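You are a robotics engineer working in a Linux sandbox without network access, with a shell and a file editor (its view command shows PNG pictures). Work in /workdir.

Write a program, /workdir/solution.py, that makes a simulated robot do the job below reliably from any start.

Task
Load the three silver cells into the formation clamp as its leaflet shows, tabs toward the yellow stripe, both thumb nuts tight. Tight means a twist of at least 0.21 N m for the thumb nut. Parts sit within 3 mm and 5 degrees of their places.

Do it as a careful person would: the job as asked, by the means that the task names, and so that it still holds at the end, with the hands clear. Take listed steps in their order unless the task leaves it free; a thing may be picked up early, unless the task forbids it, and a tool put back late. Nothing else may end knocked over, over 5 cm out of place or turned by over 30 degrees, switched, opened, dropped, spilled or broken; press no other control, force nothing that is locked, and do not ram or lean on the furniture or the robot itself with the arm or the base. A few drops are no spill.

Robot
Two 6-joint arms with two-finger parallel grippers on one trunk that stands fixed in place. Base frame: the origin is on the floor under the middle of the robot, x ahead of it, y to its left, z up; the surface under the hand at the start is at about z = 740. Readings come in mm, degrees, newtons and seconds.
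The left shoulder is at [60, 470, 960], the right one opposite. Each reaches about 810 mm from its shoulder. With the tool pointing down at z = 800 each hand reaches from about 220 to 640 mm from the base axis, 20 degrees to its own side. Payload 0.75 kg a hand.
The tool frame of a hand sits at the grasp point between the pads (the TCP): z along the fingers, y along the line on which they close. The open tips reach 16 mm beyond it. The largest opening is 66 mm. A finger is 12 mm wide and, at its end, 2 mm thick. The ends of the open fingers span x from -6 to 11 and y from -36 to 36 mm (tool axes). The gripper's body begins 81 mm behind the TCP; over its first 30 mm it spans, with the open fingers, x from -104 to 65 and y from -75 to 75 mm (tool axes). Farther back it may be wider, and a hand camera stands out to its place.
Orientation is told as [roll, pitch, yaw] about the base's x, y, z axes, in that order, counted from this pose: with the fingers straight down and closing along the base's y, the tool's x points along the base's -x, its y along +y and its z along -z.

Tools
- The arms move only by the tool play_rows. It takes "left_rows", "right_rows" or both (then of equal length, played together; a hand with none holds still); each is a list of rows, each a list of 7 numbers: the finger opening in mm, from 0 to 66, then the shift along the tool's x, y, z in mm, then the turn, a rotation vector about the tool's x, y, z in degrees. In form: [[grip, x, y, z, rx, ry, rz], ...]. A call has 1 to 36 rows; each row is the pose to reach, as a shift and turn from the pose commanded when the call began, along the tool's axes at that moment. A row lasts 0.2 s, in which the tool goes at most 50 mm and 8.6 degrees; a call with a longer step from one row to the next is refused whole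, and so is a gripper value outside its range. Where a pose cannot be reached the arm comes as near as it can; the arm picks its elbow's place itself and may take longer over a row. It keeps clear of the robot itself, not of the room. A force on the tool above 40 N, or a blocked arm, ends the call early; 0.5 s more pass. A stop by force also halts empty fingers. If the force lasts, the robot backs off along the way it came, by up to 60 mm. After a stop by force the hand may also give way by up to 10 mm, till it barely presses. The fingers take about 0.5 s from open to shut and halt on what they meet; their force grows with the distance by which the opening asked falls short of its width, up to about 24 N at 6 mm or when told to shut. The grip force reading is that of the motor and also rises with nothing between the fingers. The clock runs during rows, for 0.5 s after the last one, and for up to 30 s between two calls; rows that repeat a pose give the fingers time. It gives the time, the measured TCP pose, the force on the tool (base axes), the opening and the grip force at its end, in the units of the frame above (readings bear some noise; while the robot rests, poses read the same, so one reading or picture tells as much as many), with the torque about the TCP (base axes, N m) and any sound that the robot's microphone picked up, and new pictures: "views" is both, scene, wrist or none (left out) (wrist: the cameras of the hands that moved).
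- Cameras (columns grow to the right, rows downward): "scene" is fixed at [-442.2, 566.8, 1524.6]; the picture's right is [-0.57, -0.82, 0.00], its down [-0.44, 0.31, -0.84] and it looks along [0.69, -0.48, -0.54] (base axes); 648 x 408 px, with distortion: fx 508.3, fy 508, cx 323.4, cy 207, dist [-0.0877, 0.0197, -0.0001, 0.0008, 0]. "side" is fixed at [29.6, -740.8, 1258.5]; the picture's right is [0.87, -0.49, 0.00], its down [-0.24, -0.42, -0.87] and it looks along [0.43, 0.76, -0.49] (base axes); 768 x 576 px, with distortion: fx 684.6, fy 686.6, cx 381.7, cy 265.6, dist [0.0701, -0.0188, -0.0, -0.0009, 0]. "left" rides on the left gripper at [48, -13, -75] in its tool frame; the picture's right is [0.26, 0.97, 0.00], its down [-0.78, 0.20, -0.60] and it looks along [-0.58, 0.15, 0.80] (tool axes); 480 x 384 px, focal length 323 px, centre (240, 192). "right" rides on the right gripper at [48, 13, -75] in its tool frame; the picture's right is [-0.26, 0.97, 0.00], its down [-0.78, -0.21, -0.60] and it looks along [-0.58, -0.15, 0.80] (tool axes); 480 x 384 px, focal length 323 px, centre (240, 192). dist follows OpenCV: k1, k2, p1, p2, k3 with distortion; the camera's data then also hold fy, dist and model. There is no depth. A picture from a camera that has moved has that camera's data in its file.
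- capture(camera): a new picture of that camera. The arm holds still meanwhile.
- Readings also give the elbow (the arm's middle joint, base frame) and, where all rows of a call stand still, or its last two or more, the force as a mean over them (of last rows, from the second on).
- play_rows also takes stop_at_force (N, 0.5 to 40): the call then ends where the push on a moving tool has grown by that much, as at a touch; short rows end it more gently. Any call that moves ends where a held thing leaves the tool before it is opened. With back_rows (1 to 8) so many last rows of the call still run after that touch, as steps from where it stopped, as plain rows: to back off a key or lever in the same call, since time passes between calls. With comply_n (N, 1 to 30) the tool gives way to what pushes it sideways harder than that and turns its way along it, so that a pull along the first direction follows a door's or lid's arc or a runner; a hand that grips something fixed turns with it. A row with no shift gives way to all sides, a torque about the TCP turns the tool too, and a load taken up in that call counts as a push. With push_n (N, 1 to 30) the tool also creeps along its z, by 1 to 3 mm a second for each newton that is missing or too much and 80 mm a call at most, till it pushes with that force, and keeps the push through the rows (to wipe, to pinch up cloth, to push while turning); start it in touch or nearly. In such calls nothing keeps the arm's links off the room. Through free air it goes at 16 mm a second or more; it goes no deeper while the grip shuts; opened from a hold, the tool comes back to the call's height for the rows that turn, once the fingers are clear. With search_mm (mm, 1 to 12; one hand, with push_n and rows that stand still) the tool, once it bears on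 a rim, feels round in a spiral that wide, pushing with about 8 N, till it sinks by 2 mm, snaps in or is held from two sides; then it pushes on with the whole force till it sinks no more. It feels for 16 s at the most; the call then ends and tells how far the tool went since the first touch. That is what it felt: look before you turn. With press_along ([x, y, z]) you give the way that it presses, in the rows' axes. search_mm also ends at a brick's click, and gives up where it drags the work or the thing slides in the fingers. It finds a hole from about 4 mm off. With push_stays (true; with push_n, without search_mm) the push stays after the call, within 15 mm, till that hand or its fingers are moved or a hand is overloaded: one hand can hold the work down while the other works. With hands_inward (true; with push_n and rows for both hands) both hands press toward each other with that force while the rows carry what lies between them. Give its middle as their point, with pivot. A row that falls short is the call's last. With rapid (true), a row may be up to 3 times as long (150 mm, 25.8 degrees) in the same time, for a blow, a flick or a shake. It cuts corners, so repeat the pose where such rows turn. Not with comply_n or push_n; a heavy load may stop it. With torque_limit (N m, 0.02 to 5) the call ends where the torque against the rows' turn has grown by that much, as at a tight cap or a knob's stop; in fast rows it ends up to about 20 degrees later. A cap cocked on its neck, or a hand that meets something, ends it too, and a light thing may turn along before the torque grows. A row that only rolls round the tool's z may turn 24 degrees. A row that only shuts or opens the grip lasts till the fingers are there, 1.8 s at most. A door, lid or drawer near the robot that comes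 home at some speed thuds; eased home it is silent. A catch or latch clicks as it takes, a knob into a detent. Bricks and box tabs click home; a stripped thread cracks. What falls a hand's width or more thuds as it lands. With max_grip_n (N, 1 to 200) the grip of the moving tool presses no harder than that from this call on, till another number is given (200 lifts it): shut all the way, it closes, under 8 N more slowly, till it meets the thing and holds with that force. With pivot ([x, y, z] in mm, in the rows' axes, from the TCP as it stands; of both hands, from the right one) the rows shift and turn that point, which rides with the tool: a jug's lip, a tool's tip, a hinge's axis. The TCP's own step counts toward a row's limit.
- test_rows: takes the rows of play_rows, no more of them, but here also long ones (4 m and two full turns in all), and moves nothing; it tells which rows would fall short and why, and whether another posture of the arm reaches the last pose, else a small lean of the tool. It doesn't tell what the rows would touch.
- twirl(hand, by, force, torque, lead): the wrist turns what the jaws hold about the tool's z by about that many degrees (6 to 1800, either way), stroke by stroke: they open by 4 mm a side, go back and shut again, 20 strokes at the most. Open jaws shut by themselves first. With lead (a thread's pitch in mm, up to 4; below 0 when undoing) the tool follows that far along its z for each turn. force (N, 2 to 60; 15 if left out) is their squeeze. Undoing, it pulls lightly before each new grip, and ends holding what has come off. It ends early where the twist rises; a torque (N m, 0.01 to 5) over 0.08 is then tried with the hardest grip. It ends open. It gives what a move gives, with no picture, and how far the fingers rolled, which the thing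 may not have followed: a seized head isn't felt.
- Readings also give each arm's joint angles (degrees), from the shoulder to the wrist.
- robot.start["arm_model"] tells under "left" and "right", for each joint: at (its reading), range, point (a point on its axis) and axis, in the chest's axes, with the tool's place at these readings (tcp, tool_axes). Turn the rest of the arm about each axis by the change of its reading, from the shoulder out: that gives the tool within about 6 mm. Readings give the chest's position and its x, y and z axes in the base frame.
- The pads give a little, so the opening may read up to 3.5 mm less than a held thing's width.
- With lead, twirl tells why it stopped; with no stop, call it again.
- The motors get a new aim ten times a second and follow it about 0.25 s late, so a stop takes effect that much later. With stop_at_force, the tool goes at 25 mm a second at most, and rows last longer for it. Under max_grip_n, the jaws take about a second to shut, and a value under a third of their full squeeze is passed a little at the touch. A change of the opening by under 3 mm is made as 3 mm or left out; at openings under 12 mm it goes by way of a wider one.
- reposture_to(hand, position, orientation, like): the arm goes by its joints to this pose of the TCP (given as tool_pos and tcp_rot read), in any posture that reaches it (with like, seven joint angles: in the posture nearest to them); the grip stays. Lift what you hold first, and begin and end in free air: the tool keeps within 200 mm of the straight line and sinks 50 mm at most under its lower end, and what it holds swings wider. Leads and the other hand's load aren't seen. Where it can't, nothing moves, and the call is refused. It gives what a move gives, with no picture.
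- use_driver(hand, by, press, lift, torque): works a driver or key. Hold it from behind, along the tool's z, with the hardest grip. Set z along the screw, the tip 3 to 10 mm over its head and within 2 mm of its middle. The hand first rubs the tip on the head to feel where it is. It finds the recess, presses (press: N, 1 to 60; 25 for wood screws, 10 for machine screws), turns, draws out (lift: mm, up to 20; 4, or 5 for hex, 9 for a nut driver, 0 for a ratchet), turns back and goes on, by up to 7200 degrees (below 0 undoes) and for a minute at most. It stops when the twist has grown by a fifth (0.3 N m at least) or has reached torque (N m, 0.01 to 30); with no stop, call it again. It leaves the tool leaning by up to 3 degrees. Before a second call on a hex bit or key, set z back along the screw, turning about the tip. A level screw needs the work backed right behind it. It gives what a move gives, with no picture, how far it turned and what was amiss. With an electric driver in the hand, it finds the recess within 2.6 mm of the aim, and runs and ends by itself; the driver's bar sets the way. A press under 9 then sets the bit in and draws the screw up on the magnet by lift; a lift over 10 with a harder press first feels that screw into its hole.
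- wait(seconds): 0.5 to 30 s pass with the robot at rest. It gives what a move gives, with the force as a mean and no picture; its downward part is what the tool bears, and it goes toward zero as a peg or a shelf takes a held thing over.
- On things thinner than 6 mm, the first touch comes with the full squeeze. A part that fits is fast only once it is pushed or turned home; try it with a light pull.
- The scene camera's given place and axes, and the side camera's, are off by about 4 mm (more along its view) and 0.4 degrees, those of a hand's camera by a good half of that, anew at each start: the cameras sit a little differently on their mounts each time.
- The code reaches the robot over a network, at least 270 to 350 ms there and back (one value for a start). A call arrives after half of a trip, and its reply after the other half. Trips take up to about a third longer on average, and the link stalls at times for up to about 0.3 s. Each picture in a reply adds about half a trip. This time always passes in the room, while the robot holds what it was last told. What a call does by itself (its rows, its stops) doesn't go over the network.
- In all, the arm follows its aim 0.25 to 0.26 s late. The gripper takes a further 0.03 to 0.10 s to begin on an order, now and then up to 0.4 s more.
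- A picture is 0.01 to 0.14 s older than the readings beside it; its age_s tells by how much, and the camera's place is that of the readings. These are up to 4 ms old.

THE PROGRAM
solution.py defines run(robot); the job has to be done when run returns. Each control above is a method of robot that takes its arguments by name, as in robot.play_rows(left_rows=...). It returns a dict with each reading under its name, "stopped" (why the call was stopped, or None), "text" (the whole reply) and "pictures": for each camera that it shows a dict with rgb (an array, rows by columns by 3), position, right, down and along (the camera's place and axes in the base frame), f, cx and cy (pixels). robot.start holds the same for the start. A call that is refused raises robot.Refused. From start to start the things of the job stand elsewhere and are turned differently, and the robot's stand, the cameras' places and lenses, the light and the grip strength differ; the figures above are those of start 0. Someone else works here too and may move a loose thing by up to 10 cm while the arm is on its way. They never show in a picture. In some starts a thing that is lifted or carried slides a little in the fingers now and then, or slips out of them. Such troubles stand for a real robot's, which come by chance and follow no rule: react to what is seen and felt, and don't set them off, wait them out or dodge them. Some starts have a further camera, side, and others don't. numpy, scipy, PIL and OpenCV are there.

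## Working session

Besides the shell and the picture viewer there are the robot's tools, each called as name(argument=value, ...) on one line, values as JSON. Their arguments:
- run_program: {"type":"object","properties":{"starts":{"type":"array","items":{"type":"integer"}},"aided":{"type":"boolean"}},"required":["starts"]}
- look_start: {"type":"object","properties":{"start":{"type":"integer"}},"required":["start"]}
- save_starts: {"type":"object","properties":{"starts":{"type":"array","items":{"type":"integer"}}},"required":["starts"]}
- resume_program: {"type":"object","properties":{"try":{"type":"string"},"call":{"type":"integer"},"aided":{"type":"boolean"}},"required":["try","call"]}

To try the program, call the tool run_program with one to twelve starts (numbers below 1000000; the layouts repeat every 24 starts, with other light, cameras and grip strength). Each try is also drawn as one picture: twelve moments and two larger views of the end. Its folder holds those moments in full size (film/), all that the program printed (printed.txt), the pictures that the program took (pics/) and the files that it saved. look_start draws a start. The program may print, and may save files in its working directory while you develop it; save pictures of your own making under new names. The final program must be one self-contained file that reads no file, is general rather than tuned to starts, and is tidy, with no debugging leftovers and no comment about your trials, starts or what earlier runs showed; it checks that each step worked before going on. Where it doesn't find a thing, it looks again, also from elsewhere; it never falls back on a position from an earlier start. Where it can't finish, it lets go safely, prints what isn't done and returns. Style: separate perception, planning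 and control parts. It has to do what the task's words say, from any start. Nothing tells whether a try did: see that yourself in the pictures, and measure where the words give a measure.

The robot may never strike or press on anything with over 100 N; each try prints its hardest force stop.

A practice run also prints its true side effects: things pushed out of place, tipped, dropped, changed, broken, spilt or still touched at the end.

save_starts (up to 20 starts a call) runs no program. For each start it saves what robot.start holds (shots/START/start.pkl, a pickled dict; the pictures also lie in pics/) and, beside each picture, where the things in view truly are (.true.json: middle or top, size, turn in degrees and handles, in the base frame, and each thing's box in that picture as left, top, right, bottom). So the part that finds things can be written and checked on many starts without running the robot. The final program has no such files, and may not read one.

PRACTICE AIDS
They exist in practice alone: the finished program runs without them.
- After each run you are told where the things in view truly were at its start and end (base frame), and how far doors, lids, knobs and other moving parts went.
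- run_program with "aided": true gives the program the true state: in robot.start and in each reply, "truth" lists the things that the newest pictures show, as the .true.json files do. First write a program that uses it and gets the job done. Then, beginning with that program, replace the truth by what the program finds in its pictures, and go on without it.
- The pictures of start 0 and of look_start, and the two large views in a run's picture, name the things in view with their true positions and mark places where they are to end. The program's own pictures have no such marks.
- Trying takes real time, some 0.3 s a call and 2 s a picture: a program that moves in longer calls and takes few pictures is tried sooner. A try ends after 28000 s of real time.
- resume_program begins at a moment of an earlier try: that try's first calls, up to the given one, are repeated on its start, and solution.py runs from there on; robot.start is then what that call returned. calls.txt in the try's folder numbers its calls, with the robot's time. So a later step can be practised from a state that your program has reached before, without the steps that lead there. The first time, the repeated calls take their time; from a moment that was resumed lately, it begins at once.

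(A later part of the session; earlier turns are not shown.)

```bash
cd /workdir; cat src/g_planner.py
```

```text
# ======================================================================
# Planning: paths and viewpoints
# ======================================================================

LEAST_SLACK = 7.0
LEAST_ROOM = (8, 2.5, 8, 8, 8, 12)
STEEPEST_LEAN = 68.0
CARRYING_HEIGHT = 35.0
# The robot keeps its hands out of the space behind this x and below this z of its own frame.
TRUNK_CORNER = (190.0, 842.0)


def trunk_heights(arm):
    """The space that the robot keeps for itself, as heights over the work area."""
    cells = apply(inverse(arm.calibration.base()), Relief.grid(0))
    return np.where(cells[..., 0] < TRUNK_CORNER[0], TRUNK_CORNER[1] - cells[..., 2], TABLE_LEVEL)


def hand_skin(opening):
    """Points on the hand, in tool axes."""
    out = [BODY_SKIN]
    for side in (-1, 1):
        corners = finger_corners(opening, side)
        for upper, lower in zip(corners, corners[1:]):
            for share in np.linspace(0, 1, 1 + int((lower[0, 2] - upper[0, 2]) / 5), endpoint=False):
                ring = (lower + share * (upper - lower))[[0, 1, 3, 2]]
                out += [ring, (ring + np.roll(ring, 1, 0)) / 2]
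    return np.vstack(out)


BODY_SKIN = surface_points([Prism(rectangle(x0, x1, y0, y1), z0, z1)
                            for (x0, y0, z0), (x1, y1, z1) in HAND_BOXES], 11.0)


def hand_pose(position, yaw, lean=0.0):
    """The tool pointing down, its camera on the -x side at yaw 0, leaning about its closing axis."""
    return pose(position, turn(UP, yaw) @ turn(Y_AXIS, lean) @ FINGERS_DOWN)


def within_reach(arm, tool):
    """The pose, drawn toward the arm's shoulder as far as it must be."""
    toward = unit((apply(arm.calibration.base(), arm.kinematics.shoulder) - tool[:3, 3]) * (1, 1, 0))
    choices = pose(np.arange(0, 400, 2)[:, None] * toward) @ tool
    return choices[np.argmax(arm.kinematics.slack(arm.calibration.joints_for(choices)) > LEAST_SLACK - 2)]


def sweep(arm, start, goal):
    """Poses from one to another: the wrist goes straight, and the hand turns the way its joints allow."""
    spin = Rotation.from_matrix(goal[:3, :3] @ start[:3, :3].T).as_quat()
    yaw = (np.degrees(2 * np.arctan2(spin[2], spin[3])) + 180) % 360 - 180
    tilt = rotation_vector(turn(UP, -yaw) @ goal[:3, :3] @ start[:3, :3].T)
    shares = np.linspace(0, 1, 25)
    wrists = np.linspace(arm.kinematics.wrist(start), arm.kinematics.wrist(goal), len(shares))
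    ways = []
    for way in (yaw, yaw - np.copysign(360, yaw)):
        axes = turn(UP, way * shares) @ rotation(tilt * shares[:, None]) @ start[:3, :3]
        ways.append(pose(wrists + arm.kinematics.hand_length * axes[:, :, 2], axes))
    return min(ways, key=lambda way: np.sum(np.diff(arm.calibration.joints_for(way), axis=0) ** 2))


def path(arm, goal, relief):
    """Joint angles that take the hand over everything to a pose; with a part in it, no higher than need be."""
    start, skin = arm.tool, hand_skin(arm.grip if arm.held is None else arm.opening)
    if arm.held is not None:
        skin = np.vstack([skin, apply(arm.hold, SKINS[arm.held.kind][::5])])
    across = sweep(arm, start, goal)
    points = np.array([apply(tool, skin) for tool in across])
    needed = across[:, 2, 3] + (relief.under(points, 14) + 16 - points[..., 2]).max(1)
    if arm.held is None:
        across[:, 2, 3] = np.maximum(across[:, 2, 3], needed.max())
    else:
        needed = np.maximum(needed, across[:, 2, 3] + CARRYING_HEIGHT - points[..., 2].min(1))
        needed[[0, -1]] = np.maximum(needed, across[:, 2, 3])[[0, -1]]
        marks = np.r_[0, np.cumsum(np.linalg.norm(np.diff(points[..., :2], axis=0), axis=2).max(1))]
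        across[:, 2, 3] = (needed - np.maximum(np.abs(marks - marks[:, None]) - 12, 0)).max(1)
    tools = [*np.linspace(start, across[0], 6)[1:], *across[1:-1], *np.linspace(across[-1], goal, 6)]
    joints = arm.calibration.joints_for(np.array([within_reach(arm, tool) for tool in tools]))
    return np.clip(joints, *(arm.kinematics.limits + (1, -1)).T)


def strain(arm, tools, rise, care=1.0):
    """How awkward poses are for an arm that also has to rise from them; infinite where it can't."""
    cost, (low, high) = 0, arm.kinematics.limits.T
    for height in (0, rise):
        joints = arm.calibration.joints_for(raised(tools, height))
        slack, room = arm.kinematics.slack(joints), np.minimum(joints - low, high - joints)
        possible = (slack > LEAST_SLACK) & (room > LEAST_ROOM).all(-1) & (joints[..., 4] > 15)
        cost = np.maximum(cost, np.where(possible, (np.maximum(40 - slack, 0) / 16) ** 2, np.inf))
    lean = np.degrees(np.arccos(np.clip(-tools[..., 2, 2], -1, 1)))
    gaze = np.degrees(np.arccos(np.clip(-tools[..., 2, :3] @ arm.calibration.mount[:3, 2], -1, 1)))
    cost = cost + (lean / 22) ** 2 + np.maximum(lean - 54, 0) / 2 + (np.maximum(gaze - 38, 0) / 14) ** 2
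    return np.where(lean < STEEPEST_LEAN, care * cost, np.inf)


def crowding(tools, opening, relief):
    """How close the hand comes to things in each of some poses; infinite where it meets one."""
    skin, costs = hand_skin(opening), [np.zeros(0)]
    margin = np.clip(0.2 * (PINCH[2] - skin[:, 2]) - 4, -4, 5)
    for first in range(0, len(tools), 500):
        some = tools[first:first + 500]
        points = skin @ some[:, :3, :3].transpose(0, 2, 1) + some[:, None, :3, 3]
        meets, grazes, nears = ((points[..., 2] - margin < relief.under(points, radius)) for radius in (2, 6, 12))
        cost = grazes.any(1) + 6.0 * grazes[:, margin > 4].any(1) + 1.5 * nears[:, margin > 4].any(1)
        costs.append(np.where(meets.any(1), np.inf, cost))
    return np.concatenate(costs)


def possible(arm, tool, opening, relief):
    """Whether the arm can take the hand to a pose, clear of everything."""
    return (strain(arm, tool[None], 0) + crowding(tool[None], opening, relief))[0] < np.inf


def viewpoints(arms, point, relief, distance=170):
    """(arm, pose) pairs that show a point, the easiest first and each from another side."""
    found = []
    for arm in arms:
        for yaw in range(0, 360, 45):
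            tools = np.array([hand_pose(point, yaw, lean) for lean in range(-10, 41, 10)])
            tools = tools @ pose(-apply(arm.calibration.mount, (0, -0.15 * distance, distance)))
            costs = strain(arm, tools, 30) + crowding(raised(tools, -20), FULL_OPENING, relief)
            found.append((costs.min(), arm, tools[costs.argmin()]))
    return [(arm, tool) for cost, arm, tool in sorted(found, key=lambda row: row[0]) if cost < np.inf]


def stroke_for(arms, point):
    """The arm, its first pose and the arc for the easiest clockwise strokes about a point."""
    options = []
    for arm, lean in product(arms, range(-28, 29, 2)):
        tools = np.array([hand_pose(point, yaw, lean) @ pose(-PINCH) for yaw in range(0, -360, -15)])
        costs = strain(arm, tools, 20)
        for arc in range(45, 241, 15):
            worst = np.max([np.roll(costs, -n) for n in range(arc // 15 + 1)], 0)
            options.append((worst.min() + 200 / arc + abs(lean) * arc / 900, arm, tools[worst.argmin()], arc))
    cost, *stroke = min(options, key=lambda option: option[0])
    return stroke if cost < np.inf else None


# ======================================================================
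# Planning: grasps, and relays where one grasp won't do
# ======================================================================

FINGER_GAP = 7.0
RELAY_COST = 5.0
FAILURE_COST = 3.0
FIRST_STROKE = 60
# A part that lies upside down is stood on its edge, at this tilt, and left to tip onto its foot.
TOPPLING_TILT = {"carrier": 74, "plate": 74, "cell": 74, "nut": 96}


@dataclass(frozen=True, eq=False)
class Grasp:
    """An arm with a grip, and the tool's pose in the part's frame."""
    arm: object
    grip: Grip
    tool: np.ndarray

    def resembles(self, other):
        return self.arm is other.arm and self.grip == other.grip and gap(self.tool, other.tool)[1] < 7


@dataclass
class Move:
    """One hand takes a part to its place, to a relay, or onto its edge to turn it over.

    The hand comes down in the pose approach, in the frame that the part has as source.
    """
    cost: float
    part: Thing
    grasp: Grasp
    source: np.ndarray
    approach: np.ndarray
    opening: float
    destination: np.ndarray
    final: bool

    @property
    def topples(self):
        return 60 < tilt_of(self.destination) < 120


def grasps(arms, kind, inverted):
    """The grasps of a part from above, or from below if it lies upside down."""
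    spec, out = KINDS[kind], []
    leans = range(-104, 105, 8) if kind == "spring" else range(-48, 49, 4) if inverted else range(-44, 45, 4)
    for arm, grip, side, lean in product(arms, spec.grips, (0,) if spec.round else (0, 180), leans):
        tool = hand_pose(grip.point, grip.yaw + side, lean + 180 * inverted) @ pose(spec.depth * UP - PINCH)
        lift = 0 if spec.round else 3 * abs(np.sin(np.radians(lean)))
        out.append(Grasp(arm, grip, raised(tool, -lift - 1.5 if inverted else lift)))
    return out


def skews(kind):
    """(yaw, roll, pitch) by which the hand may be off a grasp, since the part gives way.

    Closing the fingers undoes yaw and roll; a round part undoes pitch when it is set down.
    """
    if KINDS[kind].round:
        return [(yaw, 0, pitch) for yaw in (0, -15, 15, -30, 30) for pitch in (0, -12, 12, -24, 24)
                if kind == "spring" and abs(pitch) < 20 or kind == "nut" and not yaw]
    return [(yaw, roll, 0) for yaw in (0, -8, 8, -16, 16, -24, 24) for roll in (0, -4, 4)]


def skewing(tools, yaw, roll, pitch):
    """The motions that turn hands about their finger tips by a skew."""
    closing, tips = tools[:, :3, 1], tools[:, :3, :3] @ PINCH + tools[:, :3, 3]
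    axes = turn(UP, yaw) @ turn(np.cross(UP, closing), roll) @ turn(closing, pitch)
    return pose(tips, axes) @ pose(-tips)


def symmetries(kind):
    """The turns that leave a part looking the same."""
    yaws = np.arange(0, 360, 15 if KINDS[kind].round else 180 if kind == "bar" else 360)
    return pose(axes=turn(UP, yaws))


def pinched(hold, grasp):
    """A part's pose in the tool's frame once the pads have centred it and squared it up."""
    across, point = grasp.tool[:3, 1], apply(hold, grasp.grip.point)
    axes = swing(hold[:3, :3] @ across, Y_AXIS) @ hold[:3, :3]
    return pose(point * (1, 0, 1) - axes @ grasp.grip.point, axes)


def footprint(kind):
    outline = SHAPES[kind][0].outline
    return np.vstack([np.insert(along_outline(outline * size, 8)[0], 2, 0, 1) for size in (1, 0.5)])


def free_spots(kind, relief, attitude):
    """Flat poses over which a part in an attitude can lie on the kit board, clear of everything else."""
    spacing, yaws = (35, [0]) if KINDS[kind].round else (14, range(0, 360, 15))
    places = np.mgrid[-165:140:spacing, -295:301:spacing, 0:1].reshape(3, -1).T
    spots = []
    for yaw in yaws:
        points = places[:, None] + apply(attitude, footprint(kind)) @ turn(UP, yaw).T
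        free = (relief.under(points, 10).max(1) < 0.5) & (relief.under(points, 30).max(1) < 60)
        borne = (BOARD.depth_at(points) > 3).mean(1) > (0.99 if KINDS[kind].round else 0.8)
        spots.append(pose(places[free & borne], turn(UP, yaw)))
    spots = np.concatenate(spots)
    return spots[np.random.default_rng(0).permutation(len(spots))[:900]]


def standing(kind, attitude):
    """A part's pose in an attitude, with its lowest point at height zero."""
    return raised(attitude, -apply(attitude, SKINS[kind])[:, 2].min())


def on_edge(kind):
    """The pose, over its flat one, from which a part tips onto its foot."""
    edge = np.array([SHAPES[kind][0].outline[:, 0].max(), 0, 0])
    return standing(kind, pose(edge, turn(Y_AXIS, TOPPLING_TILT[kind])) @ pose(-edge))


class Router:
    """Finds the cheapest series of grasps that takes a part to its place, or that turns it over.

    Costs are tabled by station and by grasp, each for the best of the part's symmetries.
    """

    def __init__(self, arms, scene, part, goal, failed=()):
        self.part, self.kind, self.goal = part, part.kind, goal
        self.here, self.elsewhere = scene.relief(), scene.relief(part)
        self.inverted = part.kind in TOPPLING_TILT and upside_down(part.pose)
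        self.arms, self.grasps = arms, grasps(arms, part.kind, self.inverted)
        self.tools = np.array([grasp.tool for grasp in self.grasps])
        self.sides = np.array([arms.index(grasp.arm) for grasp in self.grasps])
        self.grip_costs = np.array([grasp.grip.cost + FAILURE_COST * sum(map(grasp.resembles, failed))
                                    for grasp in self.grasps])
        self.openings = np.array([grasp.grip.width + 2 * FINGER_GAP for grasp in self.grasps])
        self.turns = symmetries(part.kind)

    def rate(self, tools, relief=None, rise=45, care=1.0, wider=0.0):
        """Costs of hand poses, whose last index is the grasp's; with a relief, of crowding too."""
        costs = np.full(tools.shape[:-2], np.inf)
        for side, arm in enumerate(self.arms):
            chosen = (self.sides == side) & (tools[..., 2, 2] < -np.cos(np.radians(STEEPEST_LEAN)))
            costs[chosen] = strain(arm, tools[chosen], rise, care)
        for opening in set(self.openings) if relief else ():
            chosen = (self.openings == opening) & (costs < 40)
            costs[chosen] += crowding(tools[chosen], min(opening + wider, FULL_OPENING), relief)
        return np.where(costs < 40, costs, np.inf)

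    def hands(self, frame):
        return (frame @ self.turns)[:, None] @ self.tools

    def picks(self, skew):
        """For each grasp with a skew: its cost, the part's pose as taken, the hand's, its opening."""
        yaw, roll, pitch = skew
        sources = self.part.pose @ self.turns
        if self.kind == "spring":
            sources = np.concatenate([sources, sources @ pose(KINDS["spring"].height * UP, turn(X_AXIS, 180))])
        tools, wider = sources[:, None] @ self.tools, 0.3 * abs(yaw)
        motions = skewing(tools.reshape(-1, 4, 4), *skew).reshape(tools.shape)
        costs = self.rate(motions @ tools, self.here, wider=wider)
        best, each = costs.argmin(0), np.arange(len(self.grasps))
        costs, motions = costs[best, each], motions[best, each]
        if yaw:
            swung = np.array([apply(motion @ self.part.pose, thinned(SKINS[self.kind], 300)) for motion in motions])
            costs[(self.elsewhere.under(swung, 2) > swung[..., 2] + 5).any(1)] = np.inf
        costs += self.grip_costs + (abs(yaw) / 4 + abs(roll) + abs(pitch) / 8)
        return costs, sources[best], motions @ tools[best, each], self.openings + wider

    def onward(self, spots, finish):
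        """For each grasp, the cost of going on by way of relays, and the spots on that way."""
        cost, ways = np.full(len(finish), np.inf), [[]] * len(finish)
        for _ in range(3):
            leaving = spots + np.minimum(finish, cost) + self.grip_costs
            via = spots + leaving.min(1, keepdims=True) + RELAY_COST
            ways = [[spot] + ([] if finish[grasp] <= cost[grasp] else ways[grasp])
                    for spot, grasp in ((spot, leaving[spot].argmin()) for spot in via.argmin(0))]
            cost = via.min(0)
        return cost, ways

    def move(self, cost, pick, index, destination, final):
        _, sources, tools, openings = pick
        return Move(cost, self.part, self.grasps[index], sources[index], inverse(sources[index]) @ tools[index],
                    min(openings[index], FULL_OPENING), destination, final)

    def stations(self):
        """The poses in which the part, the way up that it is, can be set aside."""
        attitude = standing(self.kind, TURNED_OVER) if self.inverted else np.eye(4)
        return free_spots(self.kind, self.elsewhere, attitude) @ attitude

    def spot_for(self, grasp):
        """The free spot at which a grasp can best set the part down, or None."""
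        index = np.flatnonzero((self.sides == self.arms.index(grasp.arm))
                               & (self.tools == grasp.tool).all((1, 2)))
        places = self.stations()[:300 * len(index)]
        costs = np.array([self.rate(self.hands(place))[:, index].min() for place in places])
        for spot in costs.argsort()[:20]:
            costs = self.rate(self.hands(places[spot]), self.elsewhere)[:, index]
            if costs.min() < np.inf:
                return places[spot] @ self.turns[costs.argmin()]
        return None

    def endings(self):
        """The poses in which a way may end, and the cost of each grasp in each of them."""
        if self.inverted:
            spots = free_spots(self.kind, self.elsewhere, np.eye(4))[:900 // len(self.turns)]
            poses = (spots[:, None] @ self.turns @ on_edge(self.kind)).reshape(-1, 4, 4)
            if self.kind == "nut":
                poses = np.concatenate([poses @ flat_pose(0, 0, 0, yaw) for yaw in (90, 270)])
            tools = poses[:, None] @ self.tools
            return poses, np.where(np.abs(tools[..., 2, 1]) < 0.1, self.rate(tools, self.elsewhere), np.inf)
        poses = self.goal @ self.turns
        costs = self.rate(poses[:, None] @ self.tools, self.elsewhere, POST_TOP + 15 - self.goal[2, 3], care=2)
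        if self.kind == "nut":
            costs = np.max([np.roll(costs, n, 0) for n in range(FIRST_STROKE // 15 + 1)], 0)
        return poses, np.where([grasp.grip.final for grasp in self.grasps], costs, np.inf)

    def first_move(self):
        """The first move of the best way, or None where there is no way."""
        poses, ends = self.endings()
        finish, options, best = ends.min(0, initial=np.inf), [], None
        for skew in skews(self.kind):
            options.append(self.picks(skew))
            totals = options[-1][0] + finish
            if not skew[2] and totals.min() < (best.cost if best else np.inf):
                index = totals.argmin()
                best = self.move(totals[index], options[-1], index, poses[ends[:, index].argmin()], not self.inverted)
            if best and best.cost < RELAY_COST + 1:
                return best
        places = self.stations()
        spots = np.array([self.rate(self.hands(place)).min(0) for place in places])
        starts, checked = np.array([option[0] for option in options]), {}
        while len(places):
            cost, ways = self.onward(spots, finish)
            option, index = np.unravel_index((starts + cost).argmin(), starts.shape)
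            total = starts[option, index] + cost[index]
            if total >= (best.cost if best else np.inf):
                break
            if all(spot in checked for spot in ways[index]):
                spot = ways[index][0]
                return self.move(total, options[option], index, places[spot] @ self.turns[checked[spot][index]], False)
            for spot in ways[index]:
                costs = self.rate(self.hands(places[spot]), self.elsewhere)
                spots[spot], checked[spot] = costs.min(0), costs.argmin(0)
        return best
```

```bash
cd /workdir; cat src/h_arm.py src/i_worker.py
```

```text
# ======================================================================
# Control: moving one arm
# ======================================================================


class Setback(Exception):
    """A step did not work, but may on another attempt."""


class Halt(Setback):
    """A move ended before its last row."""


class Arm:
    """Moves one hand to true poses, allowing for the sag and friction of its joints."""

    # Degrees by which a joint's command lies beyond its reading at rest, and the width of the
    # band about that within which its friction holds it still. Both are learnt anew on the way.
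    SAG = np.array([0, -1.1, -0.6, 0, 0, 0])
    PLAY = np.array([0.55, 1.4, 0.6, 0.16, 0.26, 0.6])
    EASING = np.array([0.88, 0.94, 0.98, 1.0])

    def __init__(self, robot, side):
        self.robot, self.side = robot, side
        self.sign = 1 if side == "left" else -1
        self.kinematics = Kinematics(robot.start, side)
        self.reply = robot.start
        self.reading = tool_reading(robot.start, side)
        self.nominal_mount = inverse(self.reading) @ camera_reading(robot.start["pictures"][side])
        self.calibration = Calibration(self.kinematics, self.nominal_mount)
        self.reset_command()
        self.grip, self.squeeze = FULL_OPENING, None
        self.held, self.hold, self.slipped = None, None, False

    @property
    def tool(self):
        return self.calibration.true_tool(self.reading)

    @property
    def opening(self):
        return self.reply[self.side + "_gripper_width"]

    @property
    def twist(self):
        """The torque with which the last joint turns the hand clockwise, its own friction included."""
        return -float(np.dot(self.reply[self.side + "_wrist_torque"], self.reading[:3, 2]))

    @property
    def joints(self):
        return self.kinematics.joints(self.reading)

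    @property
    def lead(self):
        return self.command - self.joints

    def reset_command(self):
        """Takes the command to be that of the arm at rest, as it is after a stop."""
        self.command = self.joints + self.SAG
        self.lower, self.upper = self.SAG - self.PLAY / 2, self.SAG + self.PLAY / 2

    def read(self, reply):
        self.reply, self.reading = reply, tool_reading(reply, self.side)
        self.calibration.travel(self.reading)
        if self.held is not None:
            self.held.pose = self.tool @ self.hold
        return reply

    def picture(self):
        return self.robot.capture(camera=self.side)["pictures"][self.side]

    def play(self, commands, **options):
        """Commands a series of joint angles, one a row, in one call; tells what stopped it."""
        commands = np.clip(commands, *(self.kinematics.limits + (0.2, -0.2)).T)
        origin = inverse(self.kinematics.tool(self.command))
        steps = [origin @ self.kinematics.tool(command) for command in commands]
        rows = [[float(self.grip), *step[:3, 3].tolist(),
                 *np.degrees(rotation_vector(step[:3, :3])).tolist()] for step in steps]
        try:
            reply = self.read(self.robot.play_rows(**{self.side + "_rows": rows}, **options))
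        except self.robot.Refused as refusal:
            raise Setback(f"a move was refused: {refusal}") from refusal
        stopped = reply["stopped"] or ("out of reach" in reply["text"] and "out of reach")
        self.command = commands[-1]
        if stopped:
            self.reset_command()
        if stopped and "left the tool" in stopped:
            self.slipped = True
            raise Setback(f"something slipped out of the {self.side} hand")
        return stopped

    def learn(self, moved):
        """Takes the leads, after the joints turned by so much in free air, for their bands' edges."""
        lead, least, most = self.lead, 0.5 * self.PLAY, 1.8 * self.PLAY
        rising, falling = (moved > 0.12) | (lead > self.upper), (moved < -0.12) | (lead < self.lower)
        self.upper = self.upper + 0.7 * rising * (lead - self.upper)
        self.lower = self.lower + 0.7 * falling * (lead - self.lower)
        width = np.clip(self.upper - self.lower, least, most)
        self.lower = np.where(rising, self.upper - width, self.lower)
        self.upper = self.lower + width

    def follow(self, route, speed=30.0, free=True, **options):
        """Goes through a list of joint angles at up to that many mm a row, easing in and out."""
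        route = [self.joints] + list(route)
        route = np.array([route[0]] + [joints for a, b in zip(route, route[1:])
                                       for joints in np.linspace(a, b, 2 + int(np.abs(b - a).max() / 10))[1:]])
        tools = [self.kinematics.tool(joints) for joints in route]
        legs = [gap(a, b) for a, b in zip(tools, tools[1:])]
        marks = np.r_[0, np.cumsum([max(mm, 5 * degrees, 1e-4) / speed for mm, degrees in legs])]
        pace = np.r_[0.5, np.ones(int(np.ceil(marks[-1]))), 0.4, 0.05, 0.02]
        stations = np.r_[0, np.cumsum(pace)] * marks[-1] / pace.sum()
        path = np.array([np.interp(stations, marks, column) for column in route.T]).T
        lead, commands = self.lead, []
        for before, here in zip(path, path[1:]):
            lead = np.clip(lead + 5 * (here - before), self.lower, self.upper)
            commands.append(here + lead)
        for first in range(0, len(commands), 34):
            stopped = self.play(commands[first:first + 34], **options)
            if stopped:
                raise Halt(f"the {self.side} arm was stopped: {stopped}")
        if free and gap(tools[0], tools[-1])[0] > 90:
            drift = 0.7 * (self.lead - lead)
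            self.lower, self.upper = self.lower + drift, self.upper + drift
        elif free:
            self.learn(self.joints - route[0])

    def slopes(self, frame):
        """Nudge, in the kit's axes, of a frame that rides with the tool, for a degree of each joint."""
        into = np.kron(np.eye(2), self.calibration.base()[:3, :3])
        return into @ self.kinematics.jacobian(self.joints, frame[:3, 3])

    def turns_for(self, frame, step, shoulders=(0, 1)):
        """The joint turns that nudge a frame by a small step, and the play to take up before.

        The waist and shoulder stick, so the wrist stands in for them at the price of a slight
        tilt where they would have to reverse.
        """
        lead = self.lead
        scale = np.r_[0.4, 0.4, 0.6, np.radians([1.0, 1.0, 0.25])]
        slopes, wanted = self.slopes(frame) / scale[:, None], step / scale
        effort = np.diag([6.0, 1.0, 0.5, 0.1, 0.1, 0.1])
        options = []
        for waist, shoulder in product((0, 1), shoulders):
            used = slopes * (waist, shoulder, 1, 1, 1, 1)
            turns = np.linalg.solve(used.T @ used + effort, used.T @ wanted)
            play = np.where(turns > 0, np.maximum(self.upper - lead, 0),
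                            np.minimum(self.lower - lead, 0)) * (np.abs(turns) > 0.04)
            cost = np.sum((wanted - used @ turns) ** 2) + turns @ effort @ turns + 3 * np.abs(play[:2]).sum()
            options.append((cost, turns, play * (0.8, 0.85, 0.6, 0, 0, 0.5)))
        return min(options, key=lambda option: option[0])[1:]

    def trim(self, frame, step, pressing=False):
        """Nudges a frame that rides with the tool by a small step."""
        before, turns = self.joints, sum(self.turns_for(frame, step))
        shares = np.r_[np.linspace(0, self.EASING[0], 2 + int(np.abs(turns).max() / 1.2))[1:-1], self.EASING]
        if not self.play(self.command + turns * shares[:, None]) and not pressing:
            self.learn(self.joints - before)

    def feel(self, frame, target, sway, rows=24):
        """Lowers a frame slowly toward a target while the wrist circles it by up to sway mm."""
        turns, play = self.turns_for(frame, self.correction(frame, target), shoulders=(1,))
        wrist = np.vstack([np.zeros((3, 2)), np.linalg.pinv(self.slopes(frame)[[0, 1, 5], 3:])[:, :2]])
        commands = []
        for n in range(1, rows + 1):
            circling = sway * np.sin(np.pi * n / rows) * np.array([np.cos(1.1 * n), np.sin(1.1 * n)])
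            commands.append(self.command + play * min(1, n / 3) + turns * min(1, 1.6 * n / rows)
                            + wrist @ circling)
        self.play(commands)

    def seek(self, radius):
        """Presses down lightly and feels round for a hole."""
        down = self.kinematics.tool(self.command)[:3, :3].T @ -UP
        self.play([self.command] * 3, push_n=4, search_mm=radius, press_along=down.tolist())
        self.reset_command()

    def correction(self, frame, target):
        """The step that takes a frame to its target, less the share that is mere scatter."""
        step = difference(target, self.tool @ frame)
        step[:3] -= 0.4 * shortened(step[:3], 1.2)
        return step

    def glide(self, goal, speed=15.0, free=True):
        """Takes the tool straight to a pose close by."""
        start = self.tool
        step = difference(goal, start)
        joints = self.calibration.joints_for(np.array([nudged(start, step * n / 6) for n in range(7)]))
        self.follow(self.joints + joints[1:] - joints[0], speed, free)

    def circling(self, centre, degrees, drop):
        """Joint angles that turn the hand about the vertical through a point."""
        shares = np.linspace(0, 1, 25)
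        spins = pose(centre - drop * shares[:, None] * UP, turn(UP, degrees * shares)) @ pose(-centre)
        joints = self.calibration.joints_for(spins @ self.tool)
        return self.joints + joints[1:] - joints[0]

    def screw(self, centre, degrees, speed, **options):
        """Turns what the hand grips clockwise; tells how far, and if a torque limit ended the turn."""
        before = self.tool
        try:
            self.follow(self.circling(centre, -degrees, PITCH * degrees / 360), speed, False, **options)
            resisted = False
        except Halt as halt:
            if "torque" not in str(halt):
                raise
            resisted = True
        return -yaw_of(turn(UP, degrees / 2) @ self.tool[:3, :3] @ before[:3, :3].T) + degrees / 2, resisted

    def idle_twist(self):
        """The twist that is read when the empty hand turns in free air."""
        rolls = self.kinematics.joints(self.kinematics.tool(self.command) @ pose(axes=turn(UP, np.arange(0, 19, 3))))
        twists = []
        for first in (1, 3, 5):
            self.play(rolls[[first, first + 1, first + 1]])
            twists.append(self.twist)
        self.play(rolls[[4, 2, 0]])
        return np.mean(twists)

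    def rise(self, height, direction=UP, free=True):
        self.glide(within_reach(self, pose(height * direction) @ self.tool), free=free)

    def miss(self, frame, target, span):
        """How far sideways a frame that rides with the tool is off its target, out to a span."""
        step = difference(target, self.tool @ frame)
        swing_out = np.cross(step[3:], span * target[:3, 1])
        return max(np.linalg.norm((step[:3] + side * swing_out)[:2]) for side in (-1, 1))

    def align(self, frame, target, span, tolerance, tries=7, pressing=False):
        """Trims until a frame that rides with the tool is near its target; tells if it is."""
        for n in range(tries + 1):
            step = self.correction(frame, target)
            if self.miss(frame, target, span) < tolerance * (1 + n / 10) and abs(step[2]) < 2:
                return True
            if n < tries:
                self.trim(frame, step, pressing)
        return False

    def sink(self, frame, target, near=1.0, push=5.0):
        """Lowers a frame till it is near a target or held up; tells how many mm above it it stays."""
        owed = 0.0
        for _ in range(6):
            height = (self.tool @ frame)[2, 3]
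            if height - target[2, 3] < near or owed > 0.8 * push:
                break
            step = self.correction(frame, target)
            step[2] = max(step[2] - 0.7, owed - push)
            self.trim(frame, step, pressing=True)
            owed = max(0.0, owed - step[2] - height + (self.tool @ frame)[2, 3])
        return (self.tool @ frame)[2, 3] - target[2, 3]

    def relax(self):
        """Takes back what the command lies beyond the joints' friction."""
        lead = self.lead
        eased = np.clip(lead, self.lower - 0.15, self.upper + 0.15)
        if np.abs(eased - lead).max() > 0.1:
            self.play([self.joints + eased] * 2)

    def set_grip(self, opening, squeeze=200, rows=3):
        self.grip = float(np.clip(opening, 0, FULL_OPENING))
        options = {} if squeeze == self.squeeze else {"max_grip_n": squeeze}
        self.squeeze = squeeze
        return self.play([self.command] * rows, **options)


# ======================================================================
# Control: looking about
# ======================================================================

# Poses as (x, y, z, yaw, lean): the first two lists in the robot's frame for the left arm and mirrored
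# for the right one, the others in the kit's frame.
PARKED = (300, 380, 1020, 0, 0)
OVERVIEWS = [(320, 110, 1075, -25, 14), (290, 70, 1090, -8, 0), (330, 30, 1020, -40, 10), (330, 200, 1050, 20, 10)]
SURVEY = {
    "right": [(-110, -330, 190, 80), (-190, -130, 190, 0), (-20, -130, 200, -90), (-50, -360, 190, 10),
              (-210, -300, 220, 0)],
    "left": [(-90, 330, 190, -80), (-200, 40, 200, 0), (-20, 120, 200, 90), (-190, 260, 220, 0)],
}


class Lookout:
    """Both arms and what is known of the scene."""

    def __init__(self, robot):
        self.robot, self.scene = robot, Scene()
        self.arms = [Arm(robot, "right"), Arm(robot, "left")]
        self.clamp_doubted = False

    def go_uncalibrated(self, arm, x, y, z, yaw, lean):
        arm.follow([arm.kinematics.joints(hand_pose((x, arm.sign * y, z), arm.sign * yaw, lean))])

    def park(self, arm):
        x, y, z, yaw, _ = PARKED
        goal = arm.calibration.base() @ hand_pose((x, arm.sign * y, z), yaw)
        if gap(arm.tool, goal)[0] > 40:
            arm.follow(path(arm, goal, self.scene.relief(arm.held)))

    def travel(self, arm, goal):
        """Takes a hand to a pose, with the other one out of its way."""
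        for other in self.arms:
            if other is not arm:
                self.park(other)
        arm.follow(path(arm, goal, self.scene.relief(arm.held)))

    def look(self, arm):
        """Takes a picture; parts that are not where they were are looked for in it."""
        view = self.scene.observe(arm, arm.picture())
        self.clamp_doubted |= self.scene.clamp_lost
        gone = [part for part in self.scene.parts if part is not arm.held and not part.placed
                and part.expected > 40 and part.agreement < 0.2]
        if gone:
            self.scene.forget(gone)
            self.scene.discover([view])
        return view

    def inspect(self, point, views=1, distance=170, first=0):
        """Looks at a point from that many sides."""
        for arm, tool in viewpoints(self.arms, point, self.scene.relief(), distance)[first:first + views]:
            self.travel(arm, tool)
            yield self.look(arm)

    def find_clamp(self):
        """Looks at the clamp from afar, in case that it has shifted."""
        self.scene.find_clamp(list(self.inspect(apply(self.scene.base.pose, (-40, 0, 20)), views=3, distance=280)))
        self.clamp_doubted = False

    def find_kit(self, arm):
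        """Finds the kit board, and the camera's place on the hand, with one arm."""
        for overview in OVERVIEWS:
            self.go_uncalibrated(arm, *overview)
            picture = arm.picture()
            colour = board_colour(picture)
            if colour is None:
                continue
            shots = [(picture, arm.opening), (self.robot.start["pictures"][arm.side], arm.opening)]
            arm.calibration.mount = mount_from_fingers(shots, arm.nominal_mount, colour)
            if self.scene.find_kit(arm, picture, colour):
                return
        raise Setback("the clamp and its kit board were not found")

    def sweep_kit(self, arm, shift=(0, 0, 0), twist=0):
        """An arm's views of its half of the kit."""
        views = []
        for x, y, z, yaw in SURVEY[arm.side]:
            self.travel(arm, pose(shift) @ hand_pose((x, y, z), yaw + twist))
            views.append(self.look(arm))
        return views

    def examine(self, views):
        """Finds missing parts in the views, with a closer look at yellow spots that stay unexplained."""
        self.scene.discover(views)
        for spot in yellow_spots(views, self.scene.things)[:3]:
            if self.scene.missing("spring") or self.scene.missing("nut"):
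                self.scene.discover(views + list(self.inspect(spot, views=2, distance=150)))

    def survey(self):
        """Calibrates both arms against the kit board and finds the parts."""
        views = []
        for arm in self.arms:
            self.go_uncalibrated(arm, *PARKED)
        for arm in self.arms:
            self.find_kit(arm)
            views += self.sweep_kit(arm)
            self.park(arm)
        self.scene.discover(views)
        self.scene.ground = np.max([self.scene.ground, trunk_heights(self.arms[0]),
                                    foreign_heights(views, self.scene.things)], 0)
        self.examine(views)

    def search(self, kind):
        """Looks for missing parts where they were last seen, then for one of a kind all over."""
        while self.scene.last_seen:
            place = self.scene.last_seen.pop()
            if self.scene.incomplete:
                self.examine(list(self.inspect(place, views=2, distance=260)))
        for shift, twist in (((0, 0, 0), 0), ((-25, 30, 30), 30), ((15, -30, 30), -30)):
            if not self.scene.loose(kind):
                self.examine([view for arm in self.arms for view in self.sweep_kit(arm, shift, twist)])
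```

```bash
cd /workdir; cat src/j_skills.py
```

```text
# ======================================================================
# Control: handling the parts
# ======================================================================

UNSURE = information((3, 3, 0.6), (0.8, 0.8, 3))
UNSURE_TIPPED = information((3, 3, 2), (7, 7, 7))
ON_POSTS = information((1, 1, 3), (2.5, 2.5, 0.7))
ON_STACK = information((1, 1, 0.4), (0.4, 0.4, 0.7))
IN_POCKET = information((2, 2, 1), (2, 2, 2))
ON_THREAD = information((1, 1, 1), (0.3, 0.3, 1))
TIPS = pose(PINCH)


def bore_height(part):
    """The height of the lower mouth of a part's higher bore."""
    return part.pose[2, 3] + KINDS[part.kind].span * abs(part.pose[2, 1])


def on_posts(part, place):
    """Whether a part has its bores round the posts, the same way round as at its place."""
    offset = np.linalg.norm((part.pose - place)[:2, 3])
    return part.kind != "cell" and offset < 4 and bore_height(part) < POST_TOP - 3.5


def corrected_aim(aim, part, place):
    """The sideways allowance for the next go, after a part came down beside its place."""
    return shortened(aim + 0.5 * (place - part.pose)[:3, 3] * (1, 1, 0), 2.5)


class Handler(Lookout):
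    """Picks parts up and puts them down."""

    def sight(self, arm, part):
        """Looks afresh at a part that is about to be picked."""
        part.firmness = UNSURE if abs(tilt_of(part.pose) - 90) > 87 else UNSURE_TIPPED
        view = self.look(arm)
        if part in self.scene.parts and (part.agreement < 0.45 or part.matched < 12):
            self.scene.forget([part])
            self.scene.discover([view])
        if part not in self.scene.parts:
            raise Setback(f"the {part.kind} is not where it was")

    def close_on(self, arm, kind, width):
        arm.relax()
        arm.set_grip(0, KINDS[kind].squeeze, rows=4)
        if not -5 < arm.opening - width < 3:
            raise Setback(f"the fingers closed to {arm.opening:.0f} mm on the {kind}")

    def take(self, move):
        """Closes the fingers on a part; tells the way in which to lift it."""
        arm, part, spec, grip = move.grasp.arm, move.part, KINDS[move.part.kind], move.grasp.grip
        part.pose = move.source
        closing = (part.pose @ move.approach)[:3, 1]
        upward = unit(UP - closing * closing[2])

        def hand(height):
            return pose(height * upward) @ part.pose @ move.approach

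        arm.grip, hover = move.opening, spec.height - grip.point[2] + spec.depth + 7
        self.travel(arm, hand(45))
        self.sight(arm, part)
        shift, degrees = gap(part.pose, move.source)
        if (shift > 4 or degrees > 2) and not possible(arm, hand(3), move.opening, self.scene.relief()):
            raise Setback(f"the {part.kind} needs another grasp")
        arm.glide(hand(hover))
        self.sight(arm, part)
        arm.align(TIPS, hand(hover) @ TIPS, 30, 1.5)
        if arm.miss(TIPS, hand(hover) @ TIPS, 0) > 5:
            raise Setback(f"the hand did not get over the {part.kind}")
        arm.glide(hand(4), 6)
        if arm.sink(TIPS, hand(0) @ TIPS, push=7) > 3.3:
            raise Setback(f"the fingers did not get down beside the {part.kind}")
        self.close_on(arm, part.kind, grip.width)
        arm.held, arm.hold, arm.slipped = part, pinched(inverse(arm.tool) @ part.pose, move.grasp), False
        return upward

    def watch(self, arm):
        """Looks with a part in the hand, and checks that it is still there."""
        if arm.opening < min(grip.width for grip in KINDS[arm.held.kind].grips) - 8:
            arm.slipped = True
            raise Setback(f"the {arm.held.kind} slipped out of the fingers")
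        self.look(arm)

    def bring(self, arm, frame):
        """Carries the part in the hand to a pose over the clamp, and checks that the clamp is there."""
        self.travel(arm, frame @ inverse(arm.hold))
        self.watch(arm)
        if self.scene.clamp_lost:
            raise Setback("the clamp is not where it was")

    def release(self, move, height=30):
        """Lets go of a part that bears on something, and rises from it."""
        arm = move.grasp.arm
        arm.relax()
        arm.held = None
        arm.set_grip(move.grasp.grip.width + 2 * FINGER_GAP, rows=3)
        arm.rise(height)

    def set_down(self, move, tool):
        """Brings the part in the hand down on the kit board, with the hand in about that pose."""
        arm = move.grasp.arm

        def hand(height):
            lowest = apply(tool @ arm.hold, SKINS[move.part.kind])[:, 2].min()
            return raised(tool, height - lowest)

        self.travel(arm, hand(20))
        self.watch(arm)
        arm.glide(hand(4), 8)
        arm.sink(TIPS, raised(tool, -2) @ TIPS)

    def put(self, move, spot):
        """Sets the part in the hand aside."""
        arm, part = move.grasp.arm, move.part
        self.set_down(move, spot @ move.grasp.tool)
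        level = swing(part.pose[:3, 2], spot[:3, 2]) @ part.pose[:3, :3]
        resting = pose((*part.pose[:2, 3], spot[2, 3]), level)
        self.release(move, 45)
        part.pose = resting
        self.sight(arm, part)

    def topple(self, move):
        """Stands the part in the hand on its edge, and lets it tip onto its foot."""
        self.set_down(move, move.destination @ inverse(move.grasp.arm.hold))
        self.release(move, 60)
        self.scene.forget([move.part])

    def enter(self, arm, over):
        """Gets the part in the hand onto the tips of the posts."""
        part, aim = arm.held, np.zeros(3)
        self.bring(arm, over(POST_TOP + 20))
        for _ in range(6):
            arm.glide(over(POST_TOP + 7) @ inverse(arm.hold))
            self.watch(arm)
            arm.align(arm.hold, pose(aim) @ over(POST_TOP + 5), KINDS[part.kind].span, 1.2)
            arm.feel(arm.hold, pose(aim) @ over(THREAD_START - (1 if part.kind == "nut" else 2)), 2.2)
            self.watch(arm)
            aim = corrected_aim(aim, part, over(0))
            if KINDS[part.kind].round and part.pose[2, 3] > THREAD_START + 0.5:
                arm.seek(3.5)
                self.watch(arm)
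            elif not on_posts(part, over(0)) and bore_height(part) < POST_TOP - 1:
                arm.feel(arm.hold, over(THREAD_START - 4), 1.2, 16)
                self.watch(arm)
            if on_posts(part, over(0)):
                return
            arm.rise(POST_TOP + 16 - part.pose[2, 3], free=False)
            self.watch(arm)
        raise Setback(f"the {part.kind} did not go onto the posts")

    def lower(self, arm, over, level):
        """Works the part in the hand down the posts in stages, easing it up where it catches."""
        part, catches = arm.held, 0
        while bore_height(part) > level + 2 and catches < 6:
            height = part.pose[2, 3]
            if height > STUB_FOOT:
                arm.align(arm.hold, over(height), KINDS[part.kind].span, 0.8, tries=2, pressing=True)
            goal = max(level - 3, STUB_FOOT - 8 if height > STUB_FOOT - 2 else height - 22)
            arm.feel(arm.hold, over(goal), 0.8 + 0.2 * catches, 20)
            self.watch(arm)
            if bore_height(part) > max(level + 2, goal + 5.5):
                catches += 1
                arm.glide(over(bore_height(part) + 5) @ inverse(arm.hold), 8, free=False)
                self.watch(arm)

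    def thread(self, move, over, level):
        """Lowers the part in the hand down the posts, and checks where it rests."""
        arm, part = move.grasp.arm, move.part
        self.lower(arm, over, level)
        if not on_posts(part, over(level)):
            raise Setback(f"the {part.kind} came off the posts")
        let_go, down = part.pose, KINDS[part.kind].round or bore_height(part) < level + 3
        self.release(move)
        for guess in [over(level)] if down else [over(level), let_go]:
            part.pose, part.firmness = guess, ON_STACK if down else ON_POSTS
            self.scene.observe(arm, arm.picture())
            if part.agreement > 0.5:
                break
        if not down and (part.agreement < 0.5 or bore_height(part) > level + 3):
            raise Setback(f"the {part.kind} is not down on the stack")

    def seat(self, move, place):
        """Lowers the cell in the hand into its carrier's pocket, and checks where it rests."""
        arm, part, aim = move.grasp.arm, move.part, np.zeros(3)
        self.bring(arm, raised(place(), 35))
        for _ in range(4):
            arm.glide(pose(aim + 10 * UP) @ place() @ inverse(arm.hold))
            for _ in range(2):
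                self.watch(arm)
                arm.align(arm.hold, pose(aim + 7 * UP) @ place(), KINDS[part.kind].span, 1.2)
            arm.feel(arm.hold, pose(aim - 3 * UP) @ place(), 2.0)
            self.watch(arm)
            if np.abs(difference(part.pose, place())[:3]).max() < 2:
                break
            aim = corrected_aim(aim, part, place())
            arm.rise(12, free=False)
        else:
            raise Setback("the cell did not go into its pocket")
        self.release(move)
        part.firmness = IN_POCKET
        self.look(arm)
        step = difference(part.pose, place())
        if part.agreement < 0.4 or np.abs(step[:2]).max() > 2.2 or np.degrees(np.abs(step[3:]).max()) > 2.5:
            raise Setback("the cell does not lie in its pocket")

    def withdraw(self, arm, opening):
        """Opens the fingers and rises."""
        arm.relax()
        arm.held = None
        arm.set_grip(opening)
        arm.rise(45)

    def recover(self, move):
        """Brings the hand, empty, clear of everything after a setback."""
        arm, part = move.grasp.arm, move.part
        if arm.held is not None and not arm.slipped and not on_posts(part, move.destination):
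            arm.relax()
            arm.rise(20)
            spot = Router(self.arms, self.scene, part, move.destination).spot_for(move.grasp)
            return self.put(move, move.source if spot is None else spot)
        if arm.held is not None and arm.slipped:
            self.scene.forget([part])
        self.withdraw(arm, move.opening)
        self.scene.discover([self.look(arm)])


# ======================================================================
# Control: the thumb nuts
# ======================================================================

TIGHT_TORQUE = 0.21
TORQUE_MARGIN = 0.03
SEATING_TORQUE = 0.13
HIGHEST_SEAT = 94.0
USUAL_SEAT = 89.5
LOWEST_SEAT = 85.0
NUT_OPENING = 46.0
NUT_TIPS = 6.0


def counted_height(nut):
    """Where a nut's turns so far have brought it, had there been no stop."""
    return THREAD_START - PITCH * nut.wound / 360


class Fitter(Handler):
    """Starts, runs down and tightens thumb nuts, stroke by stroke."""

    def find_on_post(self, arm, nut):
        """Looks for a nut where it should be on its post."""
        posts = apply(self.scene.base.pose, [(0, y, 0) for y in POSTS_Y]) * (1, 1, 0)
        post = posts[np.linalg.norm(posts - nut.pose[:3, 3], axis=1).argmin()]
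        nut.pose, nut.firmness = pose(post + max(counted_height(nut), STUB_FOOT) * UP), ON_THREAD
        self.look(arm)
        if nut.agreement < 0.4:
            raise Setback("a nut is not on its post")

    def start_nut(self, move, over):
        """Turns the nut in the hand onto its thread."""
        arm, nut = move.grasp.arm, move.part
        self.enter(arm, over)
        nut.wound, _ = arm.screw(nut.pose[:3, 3], FIRST_STROKE, 15, torque_limit=0.25)
        self.release(move)
        self.find_on_post(arm, nut)

    def grip_nut(self, arm, nut, tool):
        self.find_on_post(arm, nut)
        arm.align(TIPS, pose(nut.pose[:3, 3] + NUT_TIPS * UP, tool[:3, :3]), 0, 1.3)
        self.close_on(arm, "nut", 30)

    def swing_back(self, arm, nut, degrees):
        arm.relax()
        arm.set_grip(NUT_OPENING)
        upright = angle_between(arm.tool[:3, 2], -UP) < 8
        arm.follow(arm.circling(nut.pose[:3, 3], degrees, 0), 80 if upright else 55, rapid=True)

    def stroke(self, arm, nut, tool, arc):
        """Turns a nut through an arc, or till it seats; tells if it may have seated."""
        self.grip_nut(arm, nut, tool)
        wary = counted_height(nut) - PITCH * arc / 360 < HIGHEST_SEAT
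        turned, resisted = arm.screw(nut.pose[:3, 3], arc, 38, **({"torque_limit": SEATING_TORQUE} if wary else {}))
        nut.wound += turned
        self.swing_back(arm, nut, turned)
        return resisted or counted_height(nut) < USUAL_SEAT

    def tighten(self, arm, nut, tool):
        """Turns a seated nut on in small steps till the pads slip; tells the twist read at two steps or more."""
        self.grip_nut(arm, nut, tool)
        twists, turned = [], 0
        for _ in range(9):
            turned += arm.screw(nut.pose[:3, 3], 5, 10)[0]
            twists.append(arm.twist)
        self.swing_back(arm, nut, turned)
        return sorted(twists)[-2]

    def run_down(self, arm, tool, arc, nut, until):
        """Winds a nut down to a height at most, and tightens it if it seats; tells the twist that it bore."""
        arm.grip = NUT_OPENING
        self.travel(arm, raised(tool, 25))
        idle, twists = arm.idle_twist(), [0.0]
        self.look(arm)
        arm.glide(tool)
        while counted_height(nut) > until and max(twists) < TIGHT_TORQUE + TORQUE_MARGIN:
            if self.stroke(arm, nut, tool, arc):
                twists.append(self.tighten(arm, nut, tool) - idle)
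            if sum(twist > SEATING_TORQUE for twist in twists) == 3 or len(twists) > 12:
                break
        return max(twists)

    def wind(self, nut, until=LOWEST_SEAT):
        """Runs a nut down with the arm that can do it best; tells the twist that it bore."""
        for _ in range(4):
            found = stroke_for(self.arms, nut.pose[:3, 3] + NUT_TIPS * UP)
            if found is None:
                break
            arm = found[0]
            try:
                twist = self.run_down(*found, nut, until)
                arm.rise(35)
                return twist
            except Setback as setback:
                print(f"{setback}; trying again")
                self.withdraw(arm, NUT_OPENING)
                self.find_clamp()
        raise Setback("a nut could not be turned")


# ======================================================================
# Control: the job
# ======================================================================

# The leaflet's steps: the part, and its y and height on the clamp's base.
STEPS = [("carrier", 0, 15), ("cell", 0, 23), ("carrier", 0, 27), ("cell", 0, 35), ("carrier", 0, 39),
         ("cell", 0, 47), ("plate", 0, 51.5), ("spring", 70, 59.5), ("spring", -70, 59.5), ("bar", 0, 85.2),
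         ("nut", 70, THREAD_START), ("nut", -70, THREAD_START)]
BAR_TOP = 93.0


class Worker(Fitter):
    """Carries out the leaflet's steps."""

    def plan(self, kind, goal, failed):
        """The best first move for a part of a kind; one that lies on the clamp comes first."""
        for _ in range(3):
            if self.scene.missing(kind):
                self.search(kind)
            parts = self.scene.loose(kind)
            astray = [part for part in parts if gap(part.pose, goal)[0] < 90 and part.pose[2, 3] > BASE_TOP - 3]
            moves = [Router(self.arms, self.scene, part, goal, failed).first_move() for part in astray or parts]
            if any(moves):
                return min(filter(None, moves), key=lambda move: move.cost)
            self.scene.forget(parts)
        raise Setback(f"no {kind} was found within reach")

    def carry_out(self, move, place):
        arm, part = move.grasp.arm, move.part
        turned, level = inverse(place()) @ move.destination, place()[2, 3]

        def over(height):
            return raised(place(), height - level) @ turned

        threaded = move.final and on_posts(part, place()) and gap(move.source, move.destination)[1] < 30
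        upward = self.take(move)
        if not threaded:
            arm.rise(28, upward)
        self.watch(arm)
        if not move.final:
            return self.topple(move) if move.topples else self.put(move, move.destination)
        if part.kind == "cell":
            self.seat(move, place)
        elif part.kind == "nut":
            self.start_nut(move, over)
        else:
            if not threaded:
                self.enter(arm, over)
            self.thread(move, over, level)
        part.placed = True

    def attempt(self, move, place):
        """Carries out a move, and leaves the hand empty however it goes; tells if it went well."""
        try:
            self.carry_out(move, place)
            return True
        except Setback as setback:
            print(f"{setback}; trying again")
        for _ in range(3):
            try:
                self.recover(move)
                return False
            except Setback as setback:
                print(f"{setback}; backing off")
        raise Setback(f"the {move.grasp.arm.side} hand could not be got clear")

    def do_step(self, kind, y, z):
        carriers = [part for part in self.scene.parts if part.kind == "carrier" and part.placed]

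        def place():
            under = max(carriers, key=lambda part: part.pose[2, 3]) if kind == "cell" else self.scene.base
            return flat_pose(*apply(under.pose, (0, y, 0))[:2], z, yaw_of(under.pose))

        failed = []
        for _ in range(12):
            if self.clamp_doubted:
                self.find_clamp()
            move = self.plan(kind, place(), failed)
            if not self.attempt(move, place):
                failed.append(move.grasp)
            if move.part.placed:
                return move.part
        raise Setback(f"the {kind} could not be put in place")

    def do_nuts(self):
        """The nuts go down by turns, so that the bar stays level, till neither turns any farther."""
        first = self.do_step(*STEPS[-2])
        self.wind(first, BAR_TOP)
        second, twists = self.do_step(*STEPS[-1]), []
        for nut in 3 * [second, first]:
            wound = nut.wound
            twists.append(self.wind(nut))
            if len(twists) > 2 and nut.wound - wound < 90 and min(twists[-2:]) >= TIGHT_TORQUE:
                return
        raise Setback(f"the nuts bore {twists[-1]:.2f} and {twists[-2]:.2f} N m")

    def work(self):
        self.survey()
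        for step in STEPS[:-2]:
            self.do_step(*step)
        self.do_nuts()

    def clear_hands(self):
        for arm in self.arms:
            try:
                if arm.held is not None:
                    self.withdraw(arm, arm.opening + 2 * FINGER_GAP)
                self.park(arm)
            except Setback as setback:
                print(setback)


def run(robot):
    worker = Worker(robot)
    try:
        worker.work()
        print("Done: the three cells are loaded and both thumb nuts are tight.")
    except Exception as trouble:
        placed = sum(part.placed for part in worker.scene.parts)
        left = [f"the {kind}" for kind, _, _ in STEPS[placed:]] + ["tightening the nuts"]
        print(f"Stopped: {trouble}. Not done: {', '.join(left)}.")
    worker.clear_hands()
```

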